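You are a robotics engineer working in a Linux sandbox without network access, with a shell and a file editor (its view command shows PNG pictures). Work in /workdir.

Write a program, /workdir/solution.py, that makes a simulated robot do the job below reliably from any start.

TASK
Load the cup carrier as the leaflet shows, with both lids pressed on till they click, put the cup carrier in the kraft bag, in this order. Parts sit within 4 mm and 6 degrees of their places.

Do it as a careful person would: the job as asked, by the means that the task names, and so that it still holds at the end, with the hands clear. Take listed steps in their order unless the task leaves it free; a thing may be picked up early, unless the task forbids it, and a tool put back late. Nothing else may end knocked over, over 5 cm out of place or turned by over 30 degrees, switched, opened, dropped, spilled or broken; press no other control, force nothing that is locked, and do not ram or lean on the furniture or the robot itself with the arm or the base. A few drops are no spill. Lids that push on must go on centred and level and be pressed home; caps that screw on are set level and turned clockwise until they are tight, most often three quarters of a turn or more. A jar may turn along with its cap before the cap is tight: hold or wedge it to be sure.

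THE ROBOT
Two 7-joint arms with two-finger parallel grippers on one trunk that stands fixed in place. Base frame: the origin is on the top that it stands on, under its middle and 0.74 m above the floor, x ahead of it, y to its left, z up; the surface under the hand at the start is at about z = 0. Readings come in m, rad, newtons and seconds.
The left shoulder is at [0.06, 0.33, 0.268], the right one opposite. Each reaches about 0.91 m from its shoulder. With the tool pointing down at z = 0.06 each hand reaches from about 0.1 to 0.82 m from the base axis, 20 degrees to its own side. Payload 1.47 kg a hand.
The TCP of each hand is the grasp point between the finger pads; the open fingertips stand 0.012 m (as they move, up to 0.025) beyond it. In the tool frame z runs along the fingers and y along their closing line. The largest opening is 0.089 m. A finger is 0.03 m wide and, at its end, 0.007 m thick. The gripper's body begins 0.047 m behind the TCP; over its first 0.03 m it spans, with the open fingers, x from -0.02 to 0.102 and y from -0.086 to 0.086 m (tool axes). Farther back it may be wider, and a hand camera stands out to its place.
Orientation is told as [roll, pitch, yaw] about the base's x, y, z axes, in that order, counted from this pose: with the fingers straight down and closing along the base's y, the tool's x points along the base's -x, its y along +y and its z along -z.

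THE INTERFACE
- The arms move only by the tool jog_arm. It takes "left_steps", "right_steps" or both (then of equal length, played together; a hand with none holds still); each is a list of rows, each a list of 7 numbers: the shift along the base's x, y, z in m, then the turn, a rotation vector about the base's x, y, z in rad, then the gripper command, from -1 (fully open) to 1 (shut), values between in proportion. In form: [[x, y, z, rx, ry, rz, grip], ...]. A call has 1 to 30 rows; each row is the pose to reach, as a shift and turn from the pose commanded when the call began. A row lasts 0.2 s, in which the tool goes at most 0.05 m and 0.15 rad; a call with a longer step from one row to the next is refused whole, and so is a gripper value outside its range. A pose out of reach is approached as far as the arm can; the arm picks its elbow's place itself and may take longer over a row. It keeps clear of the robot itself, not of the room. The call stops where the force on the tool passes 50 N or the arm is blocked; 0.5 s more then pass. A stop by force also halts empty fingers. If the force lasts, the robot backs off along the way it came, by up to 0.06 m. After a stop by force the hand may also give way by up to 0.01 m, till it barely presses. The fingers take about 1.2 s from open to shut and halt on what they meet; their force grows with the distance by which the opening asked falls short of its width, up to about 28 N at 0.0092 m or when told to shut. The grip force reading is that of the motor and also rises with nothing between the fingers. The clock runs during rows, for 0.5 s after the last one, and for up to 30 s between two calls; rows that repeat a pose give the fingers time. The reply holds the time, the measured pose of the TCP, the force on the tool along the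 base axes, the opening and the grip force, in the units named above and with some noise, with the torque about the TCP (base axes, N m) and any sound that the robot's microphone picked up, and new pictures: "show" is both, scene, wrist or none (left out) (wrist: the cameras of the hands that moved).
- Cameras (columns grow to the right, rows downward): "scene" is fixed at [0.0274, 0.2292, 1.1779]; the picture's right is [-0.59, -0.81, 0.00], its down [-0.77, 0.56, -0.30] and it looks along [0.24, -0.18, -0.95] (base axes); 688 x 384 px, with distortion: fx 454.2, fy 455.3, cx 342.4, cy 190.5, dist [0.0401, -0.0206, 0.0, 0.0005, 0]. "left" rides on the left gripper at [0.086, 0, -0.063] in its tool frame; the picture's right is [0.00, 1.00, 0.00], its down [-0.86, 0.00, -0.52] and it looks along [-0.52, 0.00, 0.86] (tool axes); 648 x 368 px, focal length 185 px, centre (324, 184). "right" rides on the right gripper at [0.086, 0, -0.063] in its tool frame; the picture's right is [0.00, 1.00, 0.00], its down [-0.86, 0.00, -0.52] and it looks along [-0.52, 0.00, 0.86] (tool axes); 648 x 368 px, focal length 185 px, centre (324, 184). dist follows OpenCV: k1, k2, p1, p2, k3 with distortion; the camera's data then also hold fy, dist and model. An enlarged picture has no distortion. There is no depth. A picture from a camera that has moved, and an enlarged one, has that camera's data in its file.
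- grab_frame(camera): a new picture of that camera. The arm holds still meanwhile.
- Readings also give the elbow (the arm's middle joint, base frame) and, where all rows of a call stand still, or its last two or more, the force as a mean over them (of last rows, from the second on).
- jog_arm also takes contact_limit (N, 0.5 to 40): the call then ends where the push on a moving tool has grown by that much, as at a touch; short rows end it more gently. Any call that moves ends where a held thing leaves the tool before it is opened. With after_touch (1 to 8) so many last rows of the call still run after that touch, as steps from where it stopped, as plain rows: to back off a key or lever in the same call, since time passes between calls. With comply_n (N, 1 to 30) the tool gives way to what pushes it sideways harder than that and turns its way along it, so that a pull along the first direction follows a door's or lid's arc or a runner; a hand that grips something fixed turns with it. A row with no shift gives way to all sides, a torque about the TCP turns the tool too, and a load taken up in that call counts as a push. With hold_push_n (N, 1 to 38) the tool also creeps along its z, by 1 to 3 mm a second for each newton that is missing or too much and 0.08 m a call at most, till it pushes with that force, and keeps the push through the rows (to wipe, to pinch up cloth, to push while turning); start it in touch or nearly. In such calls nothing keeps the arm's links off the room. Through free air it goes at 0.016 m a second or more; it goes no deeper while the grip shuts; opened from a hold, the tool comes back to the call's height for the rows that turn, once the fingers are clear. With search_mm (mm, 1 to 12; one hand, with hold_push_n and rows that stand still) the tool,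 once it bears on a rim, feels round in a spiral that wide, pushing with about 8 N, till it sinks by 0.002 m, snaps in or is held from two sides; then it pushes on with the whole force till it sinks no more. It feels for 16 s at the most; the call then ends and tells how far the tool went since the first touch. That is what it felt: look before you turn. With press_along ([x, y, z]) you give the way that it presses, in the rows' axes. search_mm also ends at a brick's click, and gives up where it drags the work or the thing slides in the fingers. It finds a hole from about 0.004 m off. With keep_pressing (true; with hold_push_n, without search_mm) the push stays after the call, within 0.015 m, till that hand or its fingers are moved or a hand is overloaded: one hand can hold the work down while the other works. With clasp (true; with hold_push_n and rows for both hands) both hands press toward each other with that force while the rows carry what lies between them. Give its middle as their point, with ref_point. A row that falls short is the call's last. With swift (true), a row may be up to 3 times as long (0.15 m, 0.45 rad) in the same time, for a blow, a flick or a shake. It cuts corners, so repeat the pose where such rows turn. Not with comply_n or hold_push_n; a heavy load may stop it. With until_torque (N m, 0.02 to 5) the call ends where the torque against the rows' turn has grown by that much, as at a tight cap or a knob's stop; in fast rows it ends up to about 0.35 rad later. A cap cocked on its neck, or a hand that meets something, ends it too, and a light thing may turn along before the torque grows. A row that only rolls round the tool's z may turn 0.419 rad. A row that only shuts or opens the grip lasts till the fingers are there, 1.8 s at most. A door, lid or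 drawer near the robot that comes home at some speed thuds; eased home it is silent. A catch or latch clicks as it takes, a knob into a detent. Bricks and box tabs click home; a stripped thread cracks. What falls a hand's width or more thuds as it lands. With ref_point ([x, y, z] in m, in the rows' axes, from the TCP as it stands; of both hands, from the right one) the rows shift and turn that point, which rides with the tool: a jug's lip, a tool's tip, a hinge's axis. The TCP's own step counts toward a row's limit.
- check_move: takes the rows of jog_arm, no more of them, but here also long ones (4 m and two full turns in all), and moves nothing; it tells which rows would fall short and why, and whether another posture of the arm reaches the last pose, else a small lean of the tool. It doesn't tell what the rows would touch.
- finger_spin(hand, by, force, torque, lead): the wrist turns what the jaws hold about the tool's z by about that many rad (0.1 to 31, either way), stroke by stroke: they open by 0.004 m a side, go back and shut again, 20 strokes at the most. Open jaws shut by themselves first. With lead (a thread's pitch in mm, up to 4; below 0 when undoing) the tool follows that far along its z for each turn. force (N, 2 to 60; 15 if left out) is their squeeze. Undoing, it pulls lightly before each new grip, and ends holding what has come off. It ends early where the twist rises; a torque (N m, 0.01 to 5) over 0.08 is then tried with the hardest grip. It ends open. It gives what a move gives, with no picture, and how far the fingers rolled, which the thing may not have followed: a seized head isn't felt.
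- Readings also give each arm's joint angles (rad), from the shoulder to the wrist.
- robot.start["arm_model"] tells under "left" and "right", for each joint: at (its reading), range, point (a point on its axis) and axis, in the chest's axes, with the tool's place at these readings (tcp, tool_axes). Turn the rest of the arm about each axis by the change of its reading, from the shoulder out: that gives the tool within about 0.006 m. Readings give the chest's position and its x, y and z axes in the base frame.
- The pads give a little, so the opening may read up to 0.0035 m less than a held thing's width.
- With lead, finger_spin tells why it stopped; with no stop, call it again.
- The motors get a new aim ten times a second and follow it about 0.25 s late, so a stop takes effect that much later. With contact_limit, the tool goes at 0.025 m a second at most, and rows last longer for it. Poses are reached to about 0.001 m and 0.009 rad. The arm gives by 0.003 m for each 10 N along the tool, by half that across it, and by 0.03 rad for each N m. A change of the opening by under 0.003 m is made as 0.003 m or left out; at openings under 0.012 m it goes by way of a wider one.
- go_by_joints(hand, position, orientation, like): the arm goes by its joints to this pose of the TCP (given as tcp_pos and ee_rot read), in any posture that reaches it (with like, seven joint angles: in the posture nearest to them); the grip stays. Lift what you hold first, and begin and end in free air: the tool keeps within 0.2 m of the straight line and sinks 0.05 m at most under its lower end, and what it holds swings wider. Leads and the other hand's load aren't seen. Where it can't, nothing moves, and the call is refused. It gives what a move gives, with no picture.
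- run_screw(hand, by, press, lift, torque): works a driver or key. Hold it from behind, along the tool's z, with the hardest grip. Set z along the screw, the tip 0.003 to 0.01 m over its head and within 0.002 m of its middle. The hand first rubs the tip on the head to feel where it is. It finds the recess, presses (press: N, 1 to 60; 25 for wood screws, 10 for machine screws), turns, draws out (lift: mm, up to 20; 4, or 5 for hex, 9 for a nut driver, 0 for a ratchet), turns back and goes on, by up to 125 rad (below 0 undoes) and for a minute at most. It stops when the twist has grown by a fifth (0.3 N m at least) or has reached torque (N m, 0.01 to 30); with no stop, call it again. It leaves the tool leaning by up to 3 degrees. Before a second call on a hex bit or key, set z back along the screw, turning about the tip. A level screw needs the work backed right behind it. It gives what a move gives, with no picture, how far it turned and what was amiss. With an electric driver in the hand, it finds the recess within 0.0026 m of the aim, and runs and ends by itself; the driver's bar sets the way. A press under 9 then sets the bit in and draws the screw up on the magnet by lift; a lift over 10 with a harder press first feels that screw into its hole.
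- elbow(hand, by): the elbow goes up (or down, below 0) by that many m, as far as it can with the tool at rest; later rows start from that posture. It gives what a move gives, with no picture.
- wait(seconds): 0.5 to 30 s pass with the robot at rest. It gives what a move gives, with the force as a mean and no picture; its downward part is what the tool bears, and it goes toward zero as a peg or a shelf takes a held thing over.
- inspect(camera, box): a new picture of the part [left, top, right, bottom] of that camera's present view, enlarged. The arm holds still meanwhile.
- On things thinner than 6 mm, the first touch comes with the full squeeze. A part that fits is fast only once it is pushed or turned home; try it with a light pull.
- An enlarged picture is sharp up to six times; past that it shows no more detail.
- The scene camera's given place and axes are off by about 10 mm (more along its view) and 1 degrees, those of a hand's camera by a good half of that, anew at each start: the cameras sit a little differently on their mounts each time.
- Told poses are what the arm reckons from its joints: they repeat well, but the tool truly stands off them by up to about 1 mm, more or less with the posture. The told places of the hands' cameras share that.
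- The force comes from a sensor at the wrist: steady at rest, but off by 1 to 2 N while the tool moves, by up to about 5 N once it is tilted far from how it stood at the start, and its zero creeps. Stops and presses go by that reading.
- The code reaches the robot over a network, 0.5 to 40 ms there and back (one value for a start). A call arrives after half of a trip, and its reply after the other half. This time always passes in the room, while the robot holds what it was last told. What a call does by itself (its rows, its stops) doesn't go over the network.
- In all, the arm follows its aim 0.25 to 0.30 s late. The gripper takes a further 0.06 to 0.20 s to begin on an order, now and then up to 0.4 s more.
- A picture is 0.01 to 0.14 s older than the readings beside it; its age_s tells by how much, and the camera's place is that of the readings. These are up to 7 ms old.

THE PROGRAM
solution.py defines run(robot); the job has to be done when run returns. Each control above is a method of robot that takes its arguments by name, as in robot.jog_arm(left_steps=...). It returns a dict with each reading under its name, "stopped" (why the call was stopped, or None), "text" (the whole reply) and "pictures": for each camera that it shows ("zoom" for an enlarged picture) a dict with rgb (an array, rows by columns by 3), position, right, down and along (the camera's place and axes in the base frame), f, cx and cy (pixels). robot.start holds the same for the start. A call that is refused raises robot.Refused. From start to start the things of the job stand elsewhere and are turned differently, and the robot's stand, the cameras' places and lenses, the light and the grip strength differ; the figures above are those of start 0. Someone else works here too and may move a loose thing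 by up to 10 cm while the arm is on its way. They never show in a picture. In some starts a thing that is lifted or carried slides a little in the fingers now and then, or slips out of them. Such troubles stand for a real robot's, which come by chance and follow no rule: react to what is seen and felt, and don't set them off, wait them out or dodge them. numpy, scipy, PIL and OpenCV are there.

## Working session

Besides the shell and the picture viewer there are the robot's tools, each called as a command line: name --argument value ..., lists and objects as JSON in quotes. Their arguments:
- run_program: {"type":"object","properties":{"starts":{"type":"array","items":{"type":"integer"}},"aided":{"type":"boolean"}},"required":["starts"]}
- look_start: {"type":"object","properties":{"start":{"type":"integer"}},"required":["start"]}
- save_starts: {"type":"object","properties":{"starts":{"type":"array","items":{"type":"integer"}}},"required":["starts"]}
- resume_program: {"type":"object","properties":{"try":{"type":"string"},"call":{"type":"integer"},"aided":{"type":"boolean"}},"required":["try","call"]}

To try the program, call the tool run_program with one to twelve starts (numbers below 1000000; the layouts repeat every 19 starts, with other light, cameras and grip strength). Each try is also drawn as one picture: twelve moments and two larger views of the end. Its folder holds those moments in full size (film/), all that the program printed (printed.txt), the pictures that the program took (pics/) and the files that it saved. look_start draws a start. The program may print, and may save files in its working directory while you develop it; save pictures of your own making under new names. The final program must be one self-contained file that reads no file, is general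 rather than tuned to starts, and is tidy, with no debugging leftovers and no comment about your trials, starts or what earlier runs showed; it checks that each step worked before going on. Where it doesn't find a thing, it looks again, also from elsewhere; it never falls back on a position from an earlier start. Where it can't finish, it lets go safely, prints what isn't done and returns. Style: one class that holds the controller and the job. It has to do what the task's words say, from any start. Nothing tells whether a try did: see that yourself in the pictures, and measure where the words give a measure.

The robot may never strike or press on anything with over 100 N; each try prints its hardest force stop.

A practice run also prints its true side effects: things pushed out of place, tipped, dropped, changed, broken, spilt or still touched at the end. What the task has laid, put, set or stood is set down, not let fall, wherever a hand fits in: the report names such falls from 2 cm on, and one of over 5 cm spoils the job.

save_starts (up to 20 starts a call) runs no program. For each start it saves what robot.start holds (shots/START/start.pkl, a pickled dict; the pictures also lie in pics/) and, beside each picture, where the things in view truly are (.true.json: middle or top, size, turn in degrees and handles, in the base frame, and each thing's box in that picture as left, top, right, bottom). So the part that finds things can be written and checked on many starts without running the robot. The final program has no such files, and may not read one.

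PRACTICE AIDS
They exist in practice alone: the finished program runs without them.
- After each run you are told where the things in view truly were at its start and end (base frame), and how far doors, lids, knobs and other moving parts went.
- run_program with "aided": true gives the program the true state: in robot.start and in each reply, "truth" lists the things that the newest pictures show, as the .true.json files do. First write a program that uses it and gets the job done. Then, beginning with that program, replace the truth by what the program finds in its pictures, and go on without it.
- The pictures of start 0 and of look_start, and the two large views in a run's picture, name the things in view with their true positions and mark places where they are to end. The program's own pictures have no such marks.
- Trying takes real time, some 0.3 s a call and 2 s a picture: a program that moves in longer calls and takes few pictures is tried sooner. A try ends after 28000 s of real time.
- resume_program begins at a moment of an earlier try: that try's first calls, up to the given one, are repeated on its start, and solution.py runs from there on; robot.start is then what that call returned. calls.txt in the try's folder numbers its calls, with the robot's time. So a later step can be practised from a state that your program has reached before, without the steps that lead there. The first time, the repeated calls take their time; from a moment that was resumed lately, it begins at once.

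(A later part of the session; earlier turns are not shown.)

View /workdir/pics/a.png

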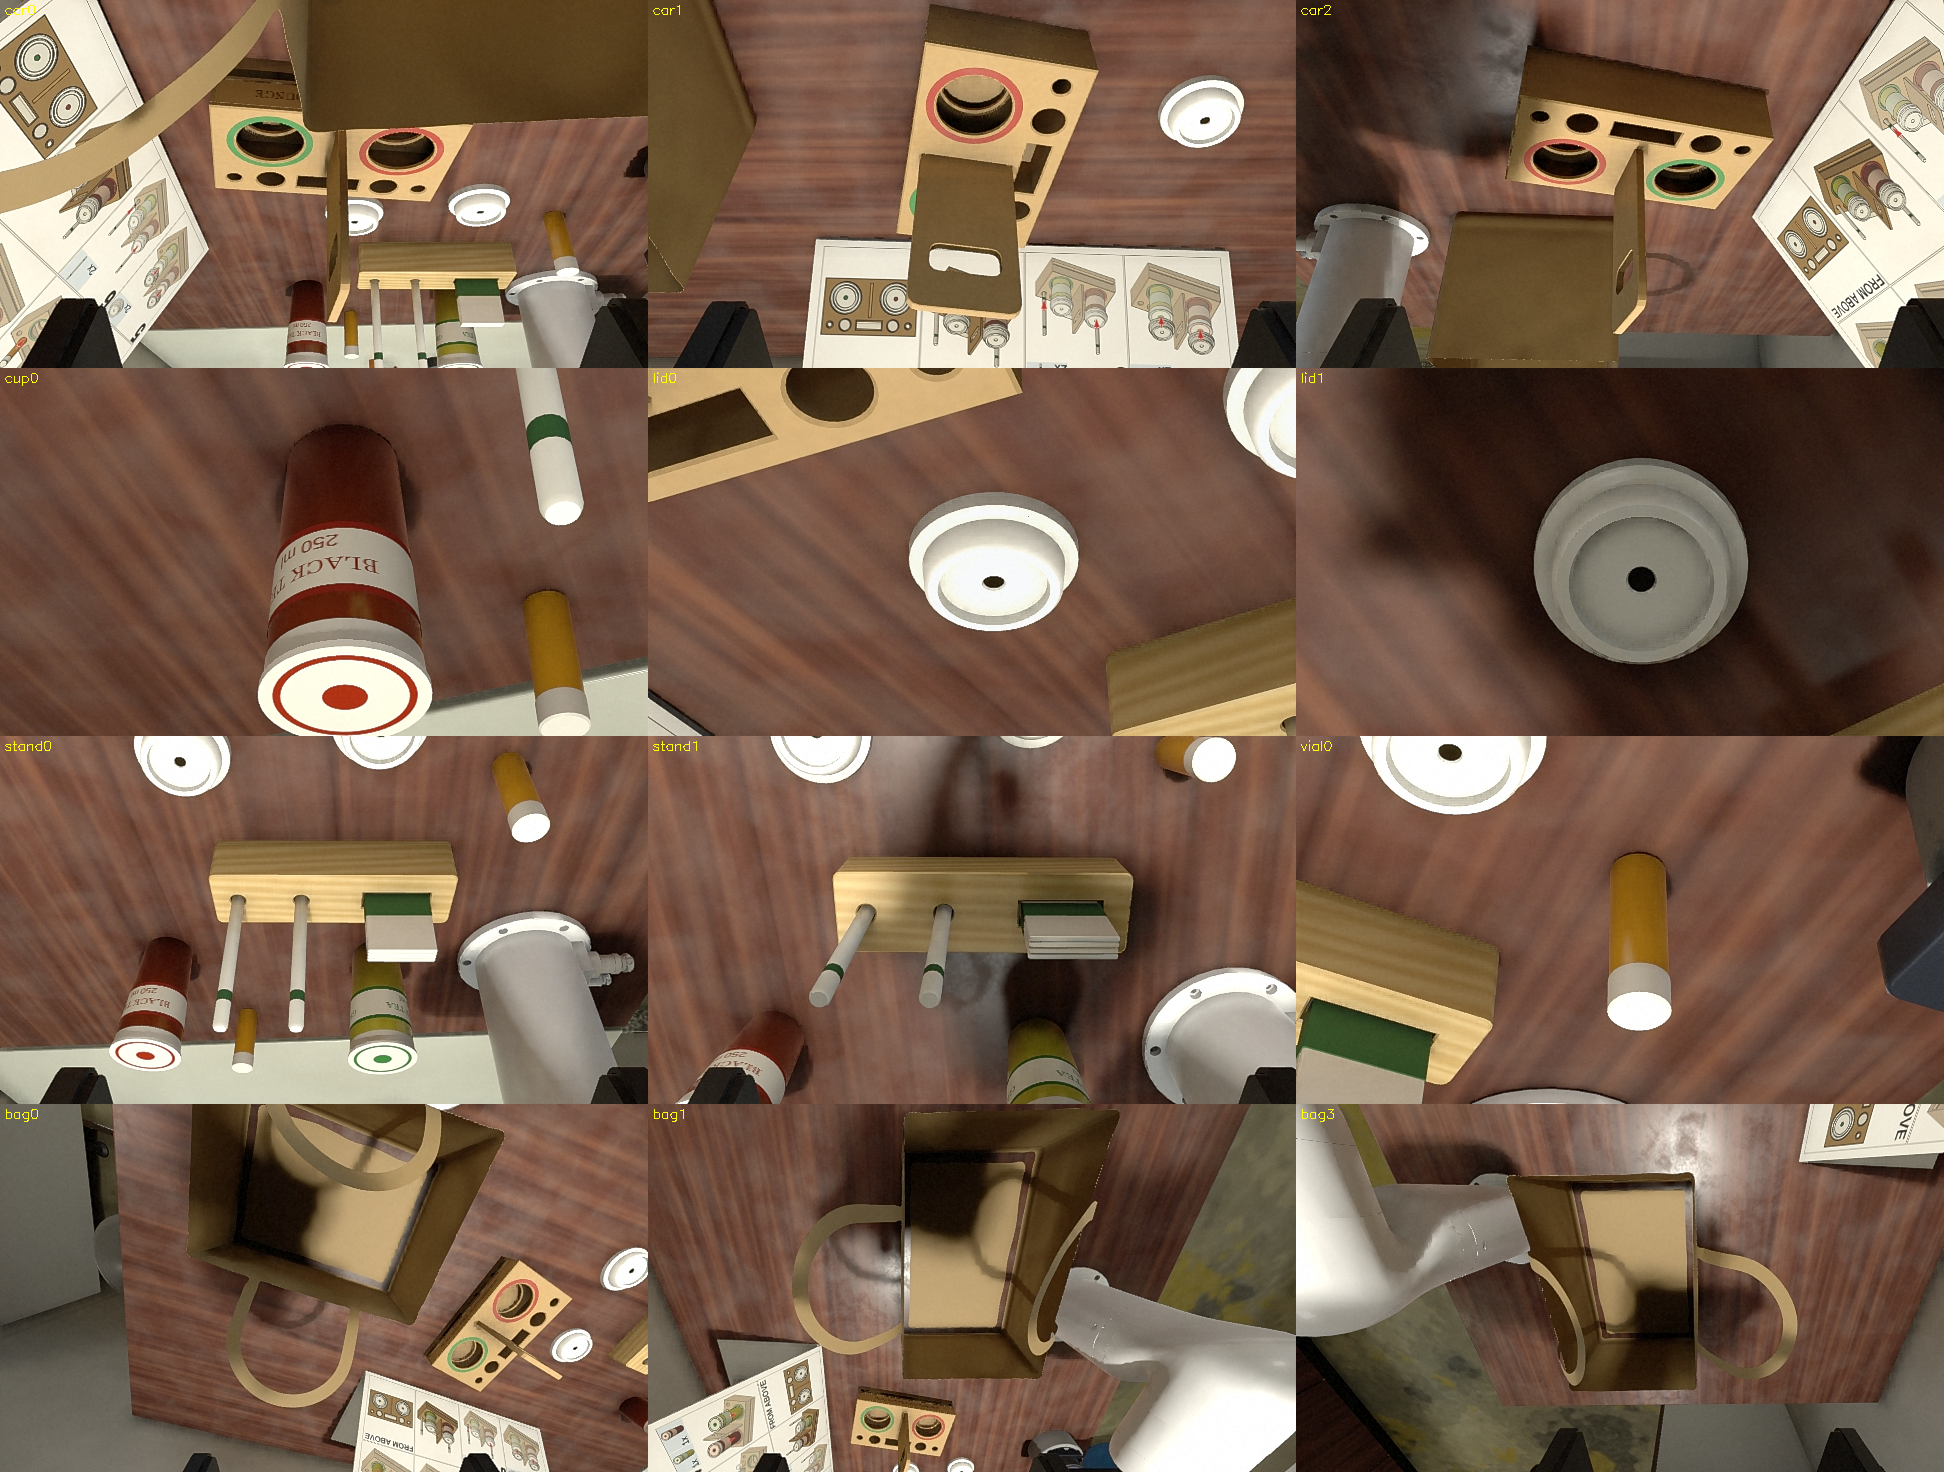

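```bash
cd /workdir && ls -la . src dev data && cat build.sh && cat src/00_head.py src/10_things.py src/15_class.py
```

```text
.:
total 80
drwxr-xr-x  9 agent agent  4096 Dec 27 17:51 .
drwxr-xr-x 22 root  root   4096 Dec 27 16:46 ..
-rwxr-xr-x  1 agent agent   135 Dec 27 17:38 build.sh
-rw-r--r--  1 agent agent   526 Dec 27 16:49 cams.py
drwxr-xr-x  2 agent agent  4096 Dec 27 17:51 data
drwxr-xr-x  2 agent agent  4096 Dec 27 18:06 dev
-rw-r--r--  1 agent agent  1184 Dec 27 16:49 ov.py
drwxr-xr-x  2 agent agent  4096 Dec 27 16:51 pics
drwxr-xr-x 29 agent agent  4096 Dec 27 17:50 runs
drwxr-xr-x 21 agent agent  4096 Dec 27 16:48 shots
-rw-r--r--  1 agent agent 30126 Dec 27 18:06 solution.py
drwxr-xr-x  2 agent agent  4096 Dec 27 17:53 src
drwxr-xr-x  3 agent agent  4096 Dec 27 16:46 start0

data:
total 391712
drwxr-xr-x 2 agent agent     4096 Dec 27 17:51 .
drwxr-xr-x 9 agent agent     4096 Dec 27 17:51 ..
-rw-r--r-- 1 agent agent 21485590 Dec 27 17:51 s0.pkl
-rw-r--r-- 1 agent agent 21485590 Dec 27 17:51 s1.pkl
-rw-r--r-- 1 agent agent 21485590 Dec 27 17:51 s10.pkl
-rw-r--r-- 1 agent agent 21485571 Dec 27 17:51 s11.pkl
-rw-r--r-- 1 agent agent 21485590 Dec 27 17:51 s12.pkl
-rw-r--r-- 1 agent agent 21485571 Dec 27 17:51 s13.pkl
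-rw-r--r-- 1 agent agent 21485590 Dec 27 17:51 s14.pkl
-rw-r--r-- 1 agent agent 21485590 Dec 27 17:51 s15.pkl
-rw-r--r-- 1 agent agent 21485571 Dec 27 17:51 s16.pkl
-rw-r--r-- 1 agent agent 21485571 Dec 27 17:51 s17.pkl
-rw-r--r-- 1 agent agent 21485571 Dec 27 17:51 s18.pkl
-rw-r--r-- 1 agent agent 21485571 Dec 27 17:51 s2.pkl
-rw-r--r-- 1 agent agent 21485571 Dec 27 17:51 s3.pkl
-rw-r--r-- 1 agent agent 14324442 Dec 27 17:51 s4.pkl
-rw-r--r-- 1 agent agent 21485590 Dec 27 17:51 s5.pkl
-rw-r--r-- 1 agent agent 21485571 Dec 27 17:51 s6.pkl
-rw-r--r-- 1 agent agent 21485571 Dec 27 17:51 s7.pkl
-rw-r--r-- 1 agent agent 21485590 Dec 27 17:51 s8.pkl
-rw-r--r-- 1 agent agent 21485590 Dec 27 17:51 s9.pkl

dev:
total 132
drwxr-xr-x 2 agent agent  4096 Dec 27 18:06 .
drwxr-xr-x 9 agent agent  4096 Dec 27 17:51 ..
-rw-r--r-- 1 agent agent  1574 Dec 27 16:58 b2.py
-rw-r--r-- 1 agent agent  2591 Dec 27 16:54 ba0.py
-rw-r--r-- 1 agent agent  3429 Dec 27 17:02 ba1.py
-rw-r--r-- 1 agent agent  2380 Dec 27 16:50 base.py
-rw-r--r-- 1 agent agent   667 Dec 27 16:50 e1.py
-rw-r--r-- 1 agent agent  1284 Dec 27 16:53 e2.py
-rw-r--r-- 1 agent agent  1387 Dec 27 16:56 e3.py
-rw-r--r-- 1 agent agent  1867 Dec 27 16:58 e4.py
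-rw-r--r-- 1 agent agent  2794 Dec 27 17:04 e5.py
-rw-r--r-- 1 agent agent  1103 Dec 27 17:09 e6.py
-rw-r--r-- 1 agent agent  1106 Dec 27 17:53 fake.py
-rw-r--r-- 1 agent agent   837 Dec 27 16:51 grid.py
-rw-r--r-- 1 agent agent   988 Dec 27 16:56 kin.py
-rw-r--r-- 1 agent agent  1046 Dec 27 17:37 leaf.py
-rw-r--r-- 1 agent agent  1386 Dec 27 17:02 m1.py
-rw-r--r-- 1 agent agent  1018 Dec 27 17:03 m2.py
-rw-r--r-- 1 agent agent   656 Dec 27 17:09 m3.py
-rw-r--r-- 1 agent agent  1624 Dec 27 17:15 ovl.py
-rw-r--r-- 1 agent agent  2402 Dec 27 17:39 p1.py
-rwxr-xr-x 1 agent agent   212 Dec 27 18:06 par.sh
-rw-r--r-- 1 agent agent  1531 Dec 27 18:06 pl.py
-rw-r--r-- 1 agent agent  1517 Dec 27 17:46 s1.py
-rw-r--r-- 1 agent agent 30126 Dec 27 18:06 sol.py
-rw-r--r-- 1 agent agent   184 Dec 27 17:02 x5r.npy

src:
total 48
drwxr-xr-x 2 agent agent 4096 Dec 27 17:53 .
drwxr-xr-x 9 agent agent 4096 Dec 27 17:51 ..
-rw-r--r-- 1 agent agent 6283 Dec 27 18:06 00_head.py
-rw-r--r-- 1 agent agent 3377 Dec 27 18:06 10_things.py
-rw-r--r-- 1 agent agent 1683 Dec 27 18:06 15_class.py
-rw-r--r-- 1 agent agent 6083 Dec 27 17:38 20_kin.py
-rw-r--r-- 1 agent agent 5821 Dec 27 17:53 30_motion.py
-rw-r--r-- 1 agent agent 6879 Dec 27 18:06 40_plan.py
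#!/bin/sh
# usage: build.sh [extra files]  -> solution.py
cd /workdir; cat src/[0-9]*.py "$@" > solution.py; cp solution.py dev/sol.py
"""Load the cup carrier as the leaflet shows, then put it in the kraft bag.

The hand cameras are calibrated on the scene, every thing is found by its edges, and each part is
measured again before it is gripped, in the fingers and over its place. One arm works at a time
while the other is parked behind the table. Lengths are in m, angles in rad, poses are 4 x 4
matrices, and the frame of a thing has its origin under the middle of its foot.
"""
import heapq
from itertools import islice
from types import SimpleNamespace

import cv2
import numpy as np
from scipy.ndimage import maximum_filter, uniform_filter1d
from scipy.optimize import least_squares
from scipy.spatial.distance import cdist
from scipy.spatial.transform import Rotation

X, Y, Z = np.eye(3)
DOWN = np.diag([-1.0, 1.0, -1.0, 1.0])
SIDE = {"left": 1, "right": -1}
OTHER = {"left": "right", "right": "left"}
OPEN = 0.089
RELEASE = 0.011
ROBOT_MARGIN = 0.02


# ---------------------------------------------------------------------------------- geometry

def pose(shift=(0, 0, 0), turn=(0, 0, 0)):
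    """The pose made of a shift and a rotation vector."""
    matrix = np.eye(4)
    matrix[:3, :3] = Rotation.from_rotvec(np.array(turn, float)).as_matrix()
    matrix[:3, 3] = shift
    return matrix


def moved(frame, points):
    return points @ frame[:3, :3].T + frame[:3, 3]


def turn_between(start, end):
    """The rotation vector, in base axes, that takes one pose's axes to another's."""
    return Rotation.from_matrix(end[..., :3, :3] @ np.swapaxes(start[..., :3, :3], -1, -2)).as_rotvec()


def unit(vectors):
    return vectors / np.maximum(np.linalg.norm(vectors, axis=-1, keepdims=True), 1e-12)


def block(x, y, z, corner=0.0):
    """A solid spanning these ranges, its upright edges rounded: (pose, half sizes, corner radius)."""
    spans = np.array([x, y, z], float)
    return pose(spans.mean(1)), np.abs(spans[:, 1] - spans[:, 0]) / 2, corner


def post(radius, low, high, x=0.0):
    return block((x - radius, x + radius), (-radius, radius), (low, high), radius)


def placed(frame, solids):
    return [(frame @ at, half, corner) for at, half, corner in solids]


def distance(points, solids):
    """Signed distance from points to the nearest of the solids."""
    nearest = np.full(points.shape[:-1], 1.0)
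    for at, half, corner in solids:
        x, y, z = np.moveaxis(np.abs((points - at[:3, 3]) @ at[:3, :3]) - half + [corner, corner, 0], -1, 0)
        side = np.hypot(np.maximum(x, 0), np.maximum(y, 0)) + np.minimum(np.maximum(x, y), 0) - corner
        gap = np.hypot(np.maximum(side, 0), np.maximum(z, 0)) + np.minimum(np.maximum(side, z), 0)
        nearest = np.minimum(nearest, gap)
    return nearest


def skin(solids, spacing):
    """Points spread over the surfaces of solids."""
    clouds = []
    for at, half, corner in solids:
        grid = np.stack(np.meshgrid(*[np.linspace(-h, h, int(2 * h / spacing) + 2) for h in half]), -1).reshape(-1, 3)
        grid = grid[(np.abs(grid) > half - 1e-9).any(1)]
        core = np.clip(grid[:, :2], corner - half[:2], half[:2] - corner)
        out = grid[:, :2] - core
        grid[:, :2] = core + unit(out) * np.minimum(np.linalg.norm(out, axis=1, keepdims=True), corner)
        clouds.append(moved(at, grid))
    return np.vstack(clouds)


def beads(start, end, radius):
    """Spheres (x, y, z, radius) that fill a capsule."""
    count = int(np.linalg.norm(np.subtract(end, start)) / (0.8 * radius)) + 2
    return np.c_[np.linspace(start, end, count), np.full(count, radius)]


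# ---------------------------------------------------------------------------------- the robot's shape

# Capsules of the left arm with all joints at zero, from its shoulder: (joints before it, from, to, radius).
LINKS = (
    (0, (0, 0, -0.25), (0, 0, -0.11), 0.052),
    (0, (-0.05, 0, -0.245), (-0.09, 0, -0.245), 0.025),
    (1, (0, 0, -0.11), (0, 0, 0), 0.049),
    (2, (0, -0.066, 0), (0, -0.066, 0.1), 0.05),
    (2, (0, -0.03, 0.1), (0, 0, 0.11), 0.048),
    (2, (0, 0, 0.14), (0, 0, 0.2), 0.047),
    (3, (0, 0, 0.23), (0.0525, -0.025, 0.293), 0.047),
    (4, (0.0525, 0.02, 0.293), (0.0525, 0.068, 0.293), 0.046),
    (4, (0.03, 0.068, 0.32), (-0.025, 0.06, 0.38), 0.044),
    (4, (-0.025, 0, 0.38), (-0.025, 0, 0.47), 0.041),
    (5, (-0.025, 0.02, 0.5), (-0.025, 0.065, 0.56), 0.036),
    (5, (-0.025, 0.065, 0.59), (-0.025, 0.06, 0.635), 0.04),
    (6, (-0.025, 0, 0.635), (-0.101, 0, 0.64), 0.044),
    (6, (-0.101, 0, 0.67), (-0.101, 0, 0.72), 0.04),
)
MAST = np.vstack([beads((0, 0, 0.1), (-0.19, 0, 0.77), 0.027), beads((-0.13, 0, 0.09), (0.04, 0, 0.09), 0.037),
                  beads((-0.01, 0, 0.02), (-0.01, 0, 0.04), 0.056), beads((-0.13, -0.04, 0.8), (-0.13, 0.04, 0.8), 0.07)])
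HAND_BODY = [block((-0.026, 0.035), (-0.053, 0.053), (-0.083, -0.047), 0.012),
             block((-0.038, 0.038), (-0.053, 0.053), (-0.175, -0.083), 0.025),
             block((-0.058, -0.03), (-0.016, 0.016), (-0.125, -0.08)), post(0.039, -0.25, -0.175)]
HAND_CAMERA = [block((0.072, 0.112), (-0.017, 0.017), (-0.102, -0.06)),
               block((0.035, 0.08), (-0.008, 0.008), (-0.13, -0.088))]


def fingertip(opening):
    """How far the fingertips stand beyond the TCP."""
    return np.sqrt(0.0547 ** 2 - (opening / 2 - 0.0095) ** 2) - 0.03


def fingers(opening):
    tip, pad = fingertip(opening), opening / 2
    steps = ((0.016, 0.007, tip, tip - 0.008), (0.016, 0.0145, tip - 0.008, tip - 0.046),
             (0.014, 0.028, tip - 0.046, tip - 0.058), (0.014, 0.052 - 0.09 * opening, tip - 0.058, -0.085))
    return [block((-wide, wide), (side * pad, side * (pad + thick)), (front, back))
            for side in (1, -1) for wide, thick, front, back in steps]


def hand_beads(opening):
    """A coarse cover of the hand by spheres, in the tool frame."""
    tip, pad = fingertip(opening), opening / 2
    parts = [beads((-0.04, 0, -0.1), (0.093, 0, -0.082), 0.024)]
    for side in (1, -1):
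        parts += [beads((0.004, side * 0.02, -0.075), (0, side * 0.014, -0.14), 0.037),
                  beads((0, side * (pad + 0.004), tip - 0.014), (0, side * (pad + 0.006), tip - 0.045), 0.016),
                  beads((0, side * (pad + 0.018), tip - 0.06), (0, side * (pad + 0.03), -0.065), 0.017)]
    return np.vstack(parts)

# ---------------------------------------------------------------------------------- the things

BOARD = pose((0, -0.0965, 0.012), X * 1.005)
SOLIDS = {
    "vial": [post(0.011, 0, 0.07)],
    "napkin": [block((-0.025, 0.025), (-0.007, 0.007), (0, 0.09))],
    "cup": [post(0.024, 0, 0.04), post(0.027, 0.04, 0.085), post(0.03, 0.085, 0.115)],
    "lid": [post(0.0325, 0, 0.008), post(0.026, 0.008, 0.02)],
    "straw": [post(0.005, 0, 0.15)],
    "stand": [block((-0.095, 0.095), (-0.0275, 0.0275), (0, 0.04))],
    "carrier": [block((-0.097, 0.097), (-0.057, 0.057), (0, 0.05)), block((-0.003, 0.003), (-0.049, 0.021), (0.05, 0.177))],
    "bag": [block((side * 0.088, side * 0.095), (-0.137, 0.137), (0, 0.155)) for side in (1, -1)]
           + [block((-0.095, 0.095), (side * 0.128, side * 0.137), (0, 0.155)) for side in (1, -1)],
    "leaflet": placed(BOARD, [block((-0.21, 0.21), (0, 0.297), (-0.16, 0))]),
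}
BAG_HANDLES = block((-0.095, 0.19), (-0.065, 0.065), (0.15, 0.27))
WALL = block((-2, 2), (0.08, 1), (-1, 2))
# Until the wall has been seen, the arms stay inside the nearest places where it could stand.
UNSEEN = [solid for side in (1, 0, -1) for solid in placed(pose((0.06, 0.33 * side, 0), Z * side * np.pi / 4),
                                                           [block((0.31 if side else 0.62, 1), (-2, 2), (-1, 2))])]
TABLE = block((-2, 2), (-2, 2), (-1, 0))


def holds(point, depth, width, spread, yaws=(0,), cost=1.0):
    """Upright and leaning ways to pinch a thing at a point, the fingers ending so far below it."""
    ways = []
    for yaw in yaws:
        for tilt in (0, 0.15, -0.15, 0.3, -0.3, 0.45, -0.45, 0.6, -0.6):
            aside = np.clip(0.02 * tilt, -0.008, 0.008)
            bite = (depth - (0.016 - abs(aside)) * np.sin(abs(tilt))) / np.cos(tilt)
            tool = pose(point, Z * yaw) @ pose(turn=Y * tilt) @ DOWN @ pose((aside, 0, bite - fingertip(width)))
            ways.append(SimpleNamespace(tool=tool, width=width, spread=spread, cost=cost * abs(tilt)))
    return sorted(ways, key=lambda way: way.cost)


HOLDS = {
    "vial": holds((0, 0, 0.061), 0.009, 0.022, 0.042, cost=0.5),
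    "napkin": holds((0, 0, 0.083), 0.007, 0.05, 0.064, [np.pi / 2], 0.3),
    "cup": holds((0, 0, 0.107), 0.011, 0.059, 0.082),
    "lid": holds((0, 0, 0.015), 0.0052, 0.052, 0.074, cost=1.3),
    "straw": holds((0, 0, 0.139), 0.009, 0.01, 0.028, cost=0.7),
    "carrier": holds((0, -0.014, 0.165), 0.011, 0.006, 0.022, [np.pi / 2, -np.pi / 2]),
}
ROUND = np.array([pose(turn=Z * yaw) for yaw in np.radians(np.arange(0, 360, 15))])
SPINS = dict.fromkeys(("napkin", "carrier"), ROUND[::12])
HOVER = {"vial": 0.19, "napkin": 0.19, "cup": 0.19, "lid": 0.22, "straw": 0.19, "carrier": 0.27}
BEADS = {"vial": beads(Z * 0.008, Z * 0.05, 0.013), "straw": beads(Z * 0.006, Z * 0.13, 0.008),
         "cup": beads(Z * 0.02, Z * 0.09, 0.032), "lid": beads(Z * 0.01, Z * 0.011, 0.033),
         "napkin": np.vstack([beads((x, 0, 0.01), (x, 0, 0.08), 0.016) for x in (-0.014, 0.014)]),
         "carrier": np.vstack([beads((-0.075, y, z), (0.075, y, z), 0.027) for y in (-0.034, 0.034) for z in (0.025, 0.075, 0.125)])}
SEATS = {"vial": [(0.049, 0.036, 0.012), (-0.049, 0.036, 0.012)], "napkin": [(0, 0.036, 0.012)],
         "cup": [(-0.0515, -0.0175, 0.012), (0.0515, -0.0175, 0.012)], "straw": [(0.08, 0.036, 0.012), (-0.08, 0.036, 0.012)]}


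class Thing:
    """Something on the table, or seated in another thing, its base."""

    def __init__(self, kind, place, base=None, colour=None):
        self.kind, self.place, self.base, self.colour = kind, place, base, colour

    @property
    def frame(self):
        return self.base.frame @ self.place if self.base else self.place


class Unfinished(Exception):
    """The job cannot go on."""


class Packer:
    """Drives the two arms and does the job with them."""

    def __init__(self, robot):
        self.robot, self.reply = robot, robot.start
        self.arms = {hand: self.build_arm(hand) for hand in SIDE}
        for hand, arm in self.arms.items():
            arm.stops = np.array([self.folded(hand, bearing, *spot) for bearing in np.arange(-1.6, 2.9, 0.4)
                                  for spot in ((0.15, 0.58), (0.3, 0.45), (0.48, 0.45))])
            arm.other = self.folded(OTHER[hand], 2.8, 0.35, 0.5)
        self.working = "left"
        self.opening = dict.fromkeys(SIDE, OPEN)
        self.mounts = {hand: np.zeros(6) for hand in SIDE}
        self.things = []
        self.held = None

    # ------------------------------------------------------------------------------ readings

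    def call(self, control, **arguments):
        self.reply = getattr(self.robot, control)(**arguments)

    def all(self, kind):
        return [thing for thing in self.things if thing.kind == kind]

    def joints(self, hand):
        return np.array(self.reply[hand + "_joint angles"])

    def tool(self, hand):
        turn = Rotation.from_euler("xyz", self.reply[hand + "_ee_rot"]).as_rotvec()
        return pose(self.reply[hand + "_tcp_pos"], turn) @ DOWN
```

```bash
cd /workdir && cat src/20_kin.py src/30_motion.py src/40_plan.py
```

```text
    # ------------------------------------------------------------------------------ kinematics

    def build_arm(self, hand):
        """The arm's joints, tool and cover of spheres with all joints at zero, in the base frame."""
        model = self.robot.start["arm_model"][hand]
        chest = pose(self.reply["chest position"])
        chest[:3, :3] = np.transpose(self.reply["chest axes"])
        tool = pose(model["tcp"])
        tool[:3, :3] = Rotation.from_matrix(np.transpose(model["tool_axes"])).as_matrix()
        low, high = np.transpose(model["range"])
        arm = SimpleNamespace(points=moved(chest, np.array(model["point"])), tool=chest @ tool, low=low, high=high,
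                              axes=unit(np.array(model["axis"]) @ chest[:3, :3].T))
        frames = self.link_frames(arm, -np.array([model["at"]]))[0]
        arm.points = np.array([moved(frame, point) for frame, point in zip(frames, arm.points)])
        arm.axes = np.einsum("nij,nj->ni", frames[:7, :3, :3], arm.axes)
        arm.tool = frames[7] @ arm.tool
        arm.shoulder = arm.points[1]
        covers = [beads(start, end, radius) for _, start, end, radius in LINKS]
        arm.beads = np.vstack(covers) * [1, SIDE[hand], 1, 1] + np.r_[arm.shoulder, 0]
        arm.links = np.repeat([link[0] for link in LINKS], [len(cover) for cover in covers])
        return arm

    @staticmethod
    def link_frames(arm, postures):
        """For each posture, how the base and the seven links have moved from the zero posture."""
        frames = [np.tile(np.eye(4), (len(postures), 1, 1))]
        for point, axis, angles in zip(arm.points, arm.axes, postures.T):
            cross = np.cross(np.eye(3), axis)
            joint = frames[0].copy()
            joint[:, :3, :3] += np.sin(angles)[:, None, None] * cross + (1 - np.cos(angles))[:, None, None] * (cross @ cross)
            joint[:, :3, 3] = point - joint[:, :3, :3] @ point
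            frames.append(frames[-1] @ joint)
        return np.stack(frames, 1)

    def tool_at(self, hand, postures):
        return self.link_frames(self.arms[hand], np.atleast_2d(postures))[:, 7] @ self.arms[hand].tool

    def solve(self, hand, tools, seeds, rounds=45):
        """Postures near the seeds that reach the tool poses, and which of them do."""
        arm, postures = self.arms[hand], np.array(seeds, float)
        for _ in range(rounds):
            frames = self.link_frames(arm, postures)
            reached = frames[:, 7] @ arm.tool
            axes = np.einsum("nkij,kj->nki", frames[:, :7, :3, :3], arm.axes)
            points = np.einsum("nkij,kj->nki", frames[:, :7, :3, :3], arm.points) + frames[:, :7, :3, 3]
            error = np.c_[tools[..., :3, 3] - reached[:, :3, 3], 0.3 * turn_between(reached, tools)]
            effect = np.concatenate([np.cross(axes, reached[:, None, :3, 3] - points), 0.3 * axes], 2)
            normal = np.swapaxes(effect, 1, 2) @ effect + 1e-4 * np.eye(6)
            step = (effect @ np.linalg.solve(normal, error[..., None]))[..., 0]
            step /= np.maximum(1, np.abs(step).max(1, keepdims=True) / 0.3)
            postures = np.clip(postures + step, arm.low + 0.05, arm.high - 0.05)
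        return postures, np.linalg.norm(error, axis=1) < 5e-4

    def plain_posture(self, hand, tool):
        """The elbow-up posture for a tool pose, or None."""
        offset = tool[:3, 3] - self.arms[hand].shoulder
        bearing = -SIDE[hand] * np.arctan2(offset[1], offset[0])
        postures, good = self.solve(hand, tool, [[bearing, 0, 0, 1.6, 0, 1.6, roll] for roll in (-2, 0, 2)])
        return min(postures[good], key=lambda q: abs(q[2]) + abs(q[4]), default=None)

    def folded(self, hand, bearing, reach, height, roll=0.0):
        """A posture with the tool upright, so far from the shoulder on a bearing counted outward."""
        arm = self.arms[hand]
        tool = pose(arm.shoulder * [1, 1, 0] + [reach, 0, height], Z * np.pi) @ DOWN
        posture = self.solve(hand, tool, [[0, 0, 0, 1.6, 0, 1.6, 0]])[0][0]
        return posture + [-bearing, 0, 0, 0, 0, 0, roll]

    # ------------------------------------------------------------------------------ clearance

    def spheres(self, hand, postures, opening, load=None):
        """Centres for each posture, radii and link numbers of the spheres that cover an arm and its load."""
        arm = self.arms[hand]
        extra = hand_beads(opening) if load is None else np.vstack([hand_beads(opening), load])
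        cover = np.vstack([arm.beads, np.c_[moved(arm.tool, extra[:, :3]), extra[:, 3]]])
        links = np.r_[arm.links, np.full(len(extra), 7)]
        frames = self.link_frames(arm, np.atleast_2d(postures))
        centres = np.concatenate([cover[links == k, :3] @ np.swapaxes(frames[:, k, :3, :3], 1, 2) + frames[:, k, None, :3, 3]
                                  for k in range(8)], 1)
        return centres, cover[:, 3], links

    def robot_gap(self, hand, postures, opening, load=None, other=None):
        """For each posture, the least gap between the arm and the rest of the robot."""
        centres, radii, links = self.spheres(hand, postures, opening, load)
        far, far_radii, _ = self.spheres(OTHER[hand], self.joints(OTHER[hand]) if other is None else other, OPEN)
        fixed = np.vstack([MAST, np.c_[far[0], far_radii]])
        moving = links > 1
        apart = links[moving, None] - links >= np.where(links[moving, None] == 7, 3, 4)
        reach = radii[moving, None] + np.r_[np.where(links < 5, radii, -1), fixed[:, 3]]
        reach[:, :len(links)][~apart] = -1
        return np.array([(cdist(own[moving], np.vstack([own, fixed[:, :3]])) - reach).min() for own in centres])

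    def room_gap(self, hand, postures, opening, solids, load=None, first_link=2, last_link=7):
        """For each posture, the least gap between these links of the arm and the solids."""
        centres, radii, links = self.spheres(hand, postures, opening, load)
        chosen = (links >= first_link) & (links <= last_link)
        return (distance(centres[:, chosen], solids) - radii[chosen]).min(1)

    def obstacles(self, *leave_out):
        """The solids of all known things but the held one and these, with the wall behind the leaflet."""
        gone = leave_out + ((self.held.thing,) if self.held else ())
        extra = {"leaflet": [WALL], "bag": [] if any(thing.kind == "carrier" for thing in gone) else [BAG_HANDLES]}
        return [solid for thing in self.things if thing not in gone and not (self.held and thing.base is self.held.thing)
                for solid in placed(thing.frame, SOLIDS[thing.kind] + extra.get(thing.kind, []))] or UNSEEN

    def transit_gap(self, hand, postures):
        """For each posture, how much room is left beyond what a move through free air needs."""
        load = self.held.beads if self.held else None
        low = block((-2, 2), (-2, 2), (-1, 0.165 if self.things else 0.275))
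        gap = np.minimum(self.robot_gap(hand, postures, self.opening[hand], load) - ROBOT_MARGIN,
                         self.room_gap(hand, postures, self.opening[hand], self.obstacles() + [TABLE], load) - 0.02)
        gap = np.minimum(gap, self.room_gap(hand, postures, self.opening[hand], [low], load, first_link=7))
        if self.held:
            upright = (self.tool_at(hand, postures) @ self.held.grasp)[:, 2, 2]
            gap = np.minimum(gap, 0.1 * (upright - np.cos(self.held.lean)))
        return gap

    # ------------------------------------------------------------------------------ motion

    def rows(self, hand, target, step):
        start = self.tool(hand)
        change = np.r_[target[:3, 3] - start[:3, 3], turn_between(start, target)]
        count = int(min(max(np.linalg.norm(change[:3]) / step, np.linalg.norm(change[3:]) / 0.14), 29)) + 1
        return {hand + "_steps": [[*(change * (k + 1) / count).tolist(), 1 - 2 * self.opening[hand] / OPEN] for k in range(count)]}

    def glide(self, hand, target, step=0.04, **options):
        """Move the tool along a straight line; tells whether it got there."""
        self.call("jog_arm", **self.rows(hand, target, step), **options)
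        return not self.reply["stopped"] and np.linalg.norm(self.tool(hand)[:3, 3] - target[:3, 3]) < 0.003

    def grip(self, hand, opening):
        """Drive the fingers to an opening; gives the opening that they reach."""
        self.opening[hand] = opening
        self.call("jog_arm", **{hand + "_steps": [[0, 0, 0, 0, 0, 0, 1 - 2 * opening / OPEN]] * 2})
        return self.reply[hand + "_grip_width"]

    def swing(self, hand, posture):
        """Turn the joints evenly toward a posture, as far as the tool stays near a straight line."""
        for share in (1, 0.5, 0.3, 0.15):
            postures = self.joints(hand) + np.outer(np.linspace(0, share, 12), posture - self.joints(hand))
            tools = self.tool_at(hand, postures)
            points = tools[:, :3, 3]
            stray = cdist(points, np.linspace(points[0], points[-1], 12)).min(1).max()
            if stray < 0.15 and points[:, 2].min() > points[[0, -1], 2].min() - 0.035:
                break
        angles = Rotation.from_matrix((tools[-1] @ DOWN)[:3, :3]).as_euler("xyz")
        try:
            self.call("go_by_joints", hand=hand, position=points[-1].tolist(), orientation=angles.tolist(), like=postures[-1].tolist())
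        except self.robot.Refused:
            return 0
        return share if not self.reply["stopped"] and np.abs(self.joints(hand) - postures[-1]).max() < 0.7 else 0

    def route(self, hand, goal, barred=()):
        """The postures of the shortest free way to a goal posture, or None."""
        start = self.joints(hand)
        ends = np.array([start, goal])
        lifted, good = self.solve(hand, pose(Z * 0.12) @ self.tool_at(hand, ends), ends)
        stops = [self.arms[hand].stops + np.r_[np.zeros(6), roll] for roll in ends[:, 6]]
        nodes = np.vstack([ends, lifted[good], *stops])
        need = np.minimum(self.transit_gap(hand, ends) - 0.003, 0)
        queue, done = [(0.0, 0.0, [0])], set()
        while queue:
            _, length, path = heapq.heappop(queue)
            if path[-1] in done:
                continue
            if len(path) > 1:
                leg = nodes[path[-2:]]
                between = np.linspace(*leg, int(np.abs(leg[1] - leg[0]).max() / 0.1) + 2)
                least = min(need[0] * (path[-2] == 0), need[1] * (path[-1] == 1))
                if any(np.abs(leg[1] - other).max() < 0.01 for other in barred if len(path) == 2) or any(
                        self.transit_gap(hand, between[k::4]).min() < least for k in range(min(4, len(between)))):
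                    continue
            if path[-1] == 1:
                return nodes[path[1:]]
            done.add(path[-1])
            ahead = length + 0.4 + np.linalg.norm(nodes - nodes[path[-1]], axis=1)
            for node in set(range(len(nodes))) - done if len(path) < 5 else {1}:
                heapq.heappush(queue, (ahead[node] + np.linalg.norm(nodes[node] - goal), ahead[node], path + [node]))
        return None

    def travel(self, hand, goal):
        """Take an arm through free air to a posture; tells whether it got there."""
        barred = []
        for _ in range(16):
            way = self.route(hand, goal, barred)
            if way is None:
                break
            share = self.swing(hand, way[0])
            if share == 1 and len(way) == 1:
                return True
            if share == 0:
                barred.append(way[0])
        return False

    def park(self, hand):
        """Swing an arm behind the table, out of the other's way."""
        posture = self.folded(hand, 2.8, 0.35, 0.5, self.joints(hand)[6])
        if np.abs(posture - self.joints(hand)).max() > 0.3 and not self.travel(hand, posture):
            raise Unfinished(f"the {hand} arm finds no way to its resting place")

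    # ------------------------------------------------------------------------------ planning

    @staticmethod
    def hand_room(tools, opening, rise, solids):
        """For each tool pose, the least gap between the hand and the solids on its way straight up."""
        cloud = skin(HAND_BODY + HAND_CAMERA + fingers(opening), 0.012)
        near = [solid for solid in solids if distance(tools[0, :3, 3] + np.outer((0, 0.1, 0.2), Z), [solid]).min() < 0.25]
        points = cloud @ np.swapaxes(tools[:, :3, :3], 1, 2) + tools[:, None, :3, 3]
        return np.min([distance(points + Z * up, near).min(1) for up in np.linspace(0, rise, 4) ** 2 / rise], 0)

    def station(self, hand, thing, frames, way, opening, solids):
        """The best tool pose for holding a thing in one of these frames and the posture above it, or None.

        Its margin runs from 0, where something only just clears, to 1, where all has ample room.
        """
        arm, tools = self.arms[hand], frames @ way.tool
        rise = HOVER[thing.kind] - frames[0, 2, 3]
        offset = tools[0, :3, 3] - arm.shoulder
        if np.hypot(*offset[:2]) > 0.72 + 0.25 * np.hypot(*way.tool[:2, 2]):
            return None
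        margin = np.minimum((self.hand_room(tools, opening, rise, solids) - 0.003) / 0.012, 1)
        seeds = [[-SIDE[hand] * np.arctan2(offset[1], offset[0]) - swivel, -0.3, swivel, 1.9, 0, 1.5, roll]
                 for swivel, roll in ((0, -1.6), (0, 1.6), (0.6, -1.5), (-0.6, -1.5), (0.6, 1.5), (-0.6, 1.5))]
        tools, margin = np.repeat(tools, len(seeds), 0), np.repeat(margin, len(seeds))
        postures = above = np.resize(seeds, (len(tools), 7))
        load = self.load_beads(thing, np.linalg.inv(way.tool)) - [0, 0, 0, 0.025]
        for up in np.linspace(rise, 0, 5):
            keep = margin > 0
            if not keep.any():
                return None
            tools, margin, above = tools[keep], margin[keep], above[keep]
            postures, good = self.solve(hand, pose(Z * up) @ tools, postures[keep], 25 if up == rise else 6)
            if up == rise:
                above = postures
            slack = np.minimum(np.minimum(postures - arm.low, arm.high - postures).min(1), postures[:, 3] - 0.5)
            gaps = np.minimum(self.robot_gap(hand, postures, opening, load, arm.other),
                              self.room_gap(hand, postures, opening, solids + [TABLE], last_link=6))
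            margin = np.min([margin, np.where(good, (slack - 0.05) / 0.15, -1), (gaps - 0.017) / 0.025], 0)
        merit = np.sqrt(np.maximum(margin, 0)) - 0.1 * np.abs(above[:, [2, 4]]).sum(1) - 0.01 * np.abs(above[:, 6])
        best = np.argmax(merit - (margin <= 0))
        return SimpleNamespace(margin=margin[best], merit=merit[best], tool=tools[best], above=above[best]) if margin[best] > 0 else None

    @staticmethod
    def load_beads(thing, grasp):
        """Spheres, in the tool frame, round a thing that is held so."""
        return np.c_[moved(grasp, BEADS[thing.kind][:, :3]), BEADS[thing.kind][:, 3]]

    def picks(self, thing):
        """The hands, holds and stations that can take a thing up, plainest holds first."""
        solids = self.obstacles(thing)
        frames = thing.frame @ SPINS.get(thing.kind, ROUND)[:1 if thing.kind == "carrier" else None]
        for way in HOLDS[thing.kind]:
            for hand in (self.working, OTHER[self.working]):
                pick = self.station(hand, thing, frames, way, way.spread, solids)
                if pick:
                    yield hand, way, pick

    def plan(self, thing, targets, picks, turn_round=True):
        """The best of these picks that also brings the thing to one of the target frames, or None."""
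        solids, best = self.obstacles(thing), None
        spins = SPINS.get(thing.kind, ROUND)[:None if turn_round else 1]
        for hand, way, pick in picks:
            handicap = way.cost + 0.1 * (hand != self.working)
            if best and best.merit > 0.95 - way.cost:
                break
            for number, target in enumerate(targets):
                if not best or pick.merit - handicap > best.merit:
                    place = self.station(hand, thing, target @ spins, way, way.width + RELEASE, solids)
                    merit = place and 0.75 * min(pick.merit, place.merit) + 0.25 * max(pick.merit, place.merit) - handicap
                    if place and (not best or merit > best.merit):
                        best = SimpleNamespace(merit=merit, hand=hand, way=way, pick=pick, place=place, number=number)
        return best

    def free_spots(self, carrier, hand):
        """Frames on the table where the carrier has room and this hand can load it, the roomiest first."""
        bag = self.all("bag")[0]
        grid = np.stack(np.meshgrid(np.arange(-0.2, 0.2, 0.02), np.arange(0.15, 0.7, 0.02), [0]), -1).reshape(-1, 3)
        frames = np.array([pose(point) @ ROUND for point in moved(bag.frame, grid)]).reshape(-1, 4, 4)
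        bases = [solid for arm in self.arms.values() for solid in placed(pose(arm.shoulder * [1, 1, 0]), [post(0.07, 0, 0.4)])]
        solids = self.obstacles(carrier) + bases + [block((-0.15, 0.08), (-0.05, 0.05), (0, 0.4))]
        room = np.inf
        for points, least in ((skin([block((-0.097, 0.097), (-0.057, 0.057), (0.01, 0.01))], 0.03)[::2], 0.008),
                              (np.array([(x, y, 0.2) for x in (-0.07, 0, 0.07) for y in (-0.02, 0.05)]), 0.08)):
            gaps = distance(points @ np.swapaxes(frames[:, :3, :3], 1, 2) + frames[:, None, :3, 3], solids).min(1)
            room = np.minimum(room, gaps - least)
        reach = {side: np.linalg.norm(frames[:, :2, 3] - arm.shoulder[:2], axis=1) for side, arm in self.arms.items()}
        merit = np.minimum(room, 0.03) - 0.1 * np.abs(reach[hand] - 0.38) - 0.05 * np.maximum(reach[OTHER[hand]] - 0.55, 0)
        merit[room < 0] = -np.inf
        while np.isfinite(merit.max()):
            frame = frames[np.argmax(merit)]
            yield frame
            merit[(np.linalg.norm(frames[:, :2, 3] - frame[:2, 3], axis=1) < 0.06) & (frames[:, :3, 0] @ frame[:3, 0] > 0.8)] = -np.inf

    def plan_carrier_shift(self, part, seats, picks):
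        """A spot for the carrier where a part that does not go in here would, and the plan that takes it there."""
        carrier = self.all("carrier")[0]
        here, lifts = carrier.place, list(self.picks(carrier))
        for frame in islice(self.free_spots(carrier, max(picks, key=lambda pick: pick[2].merit)[0]), 10):
            carrier.place = frame
            loading = self.plan(part, [base.frame @ place for base, place in seats], picks)
            carrier.place = here
            shift = loading and loading.place.margin > 0.1 and self.plan(carrier, [frame], lifts, turn_round=False)
            if shift:
                return frame, shift
        return None, None
```

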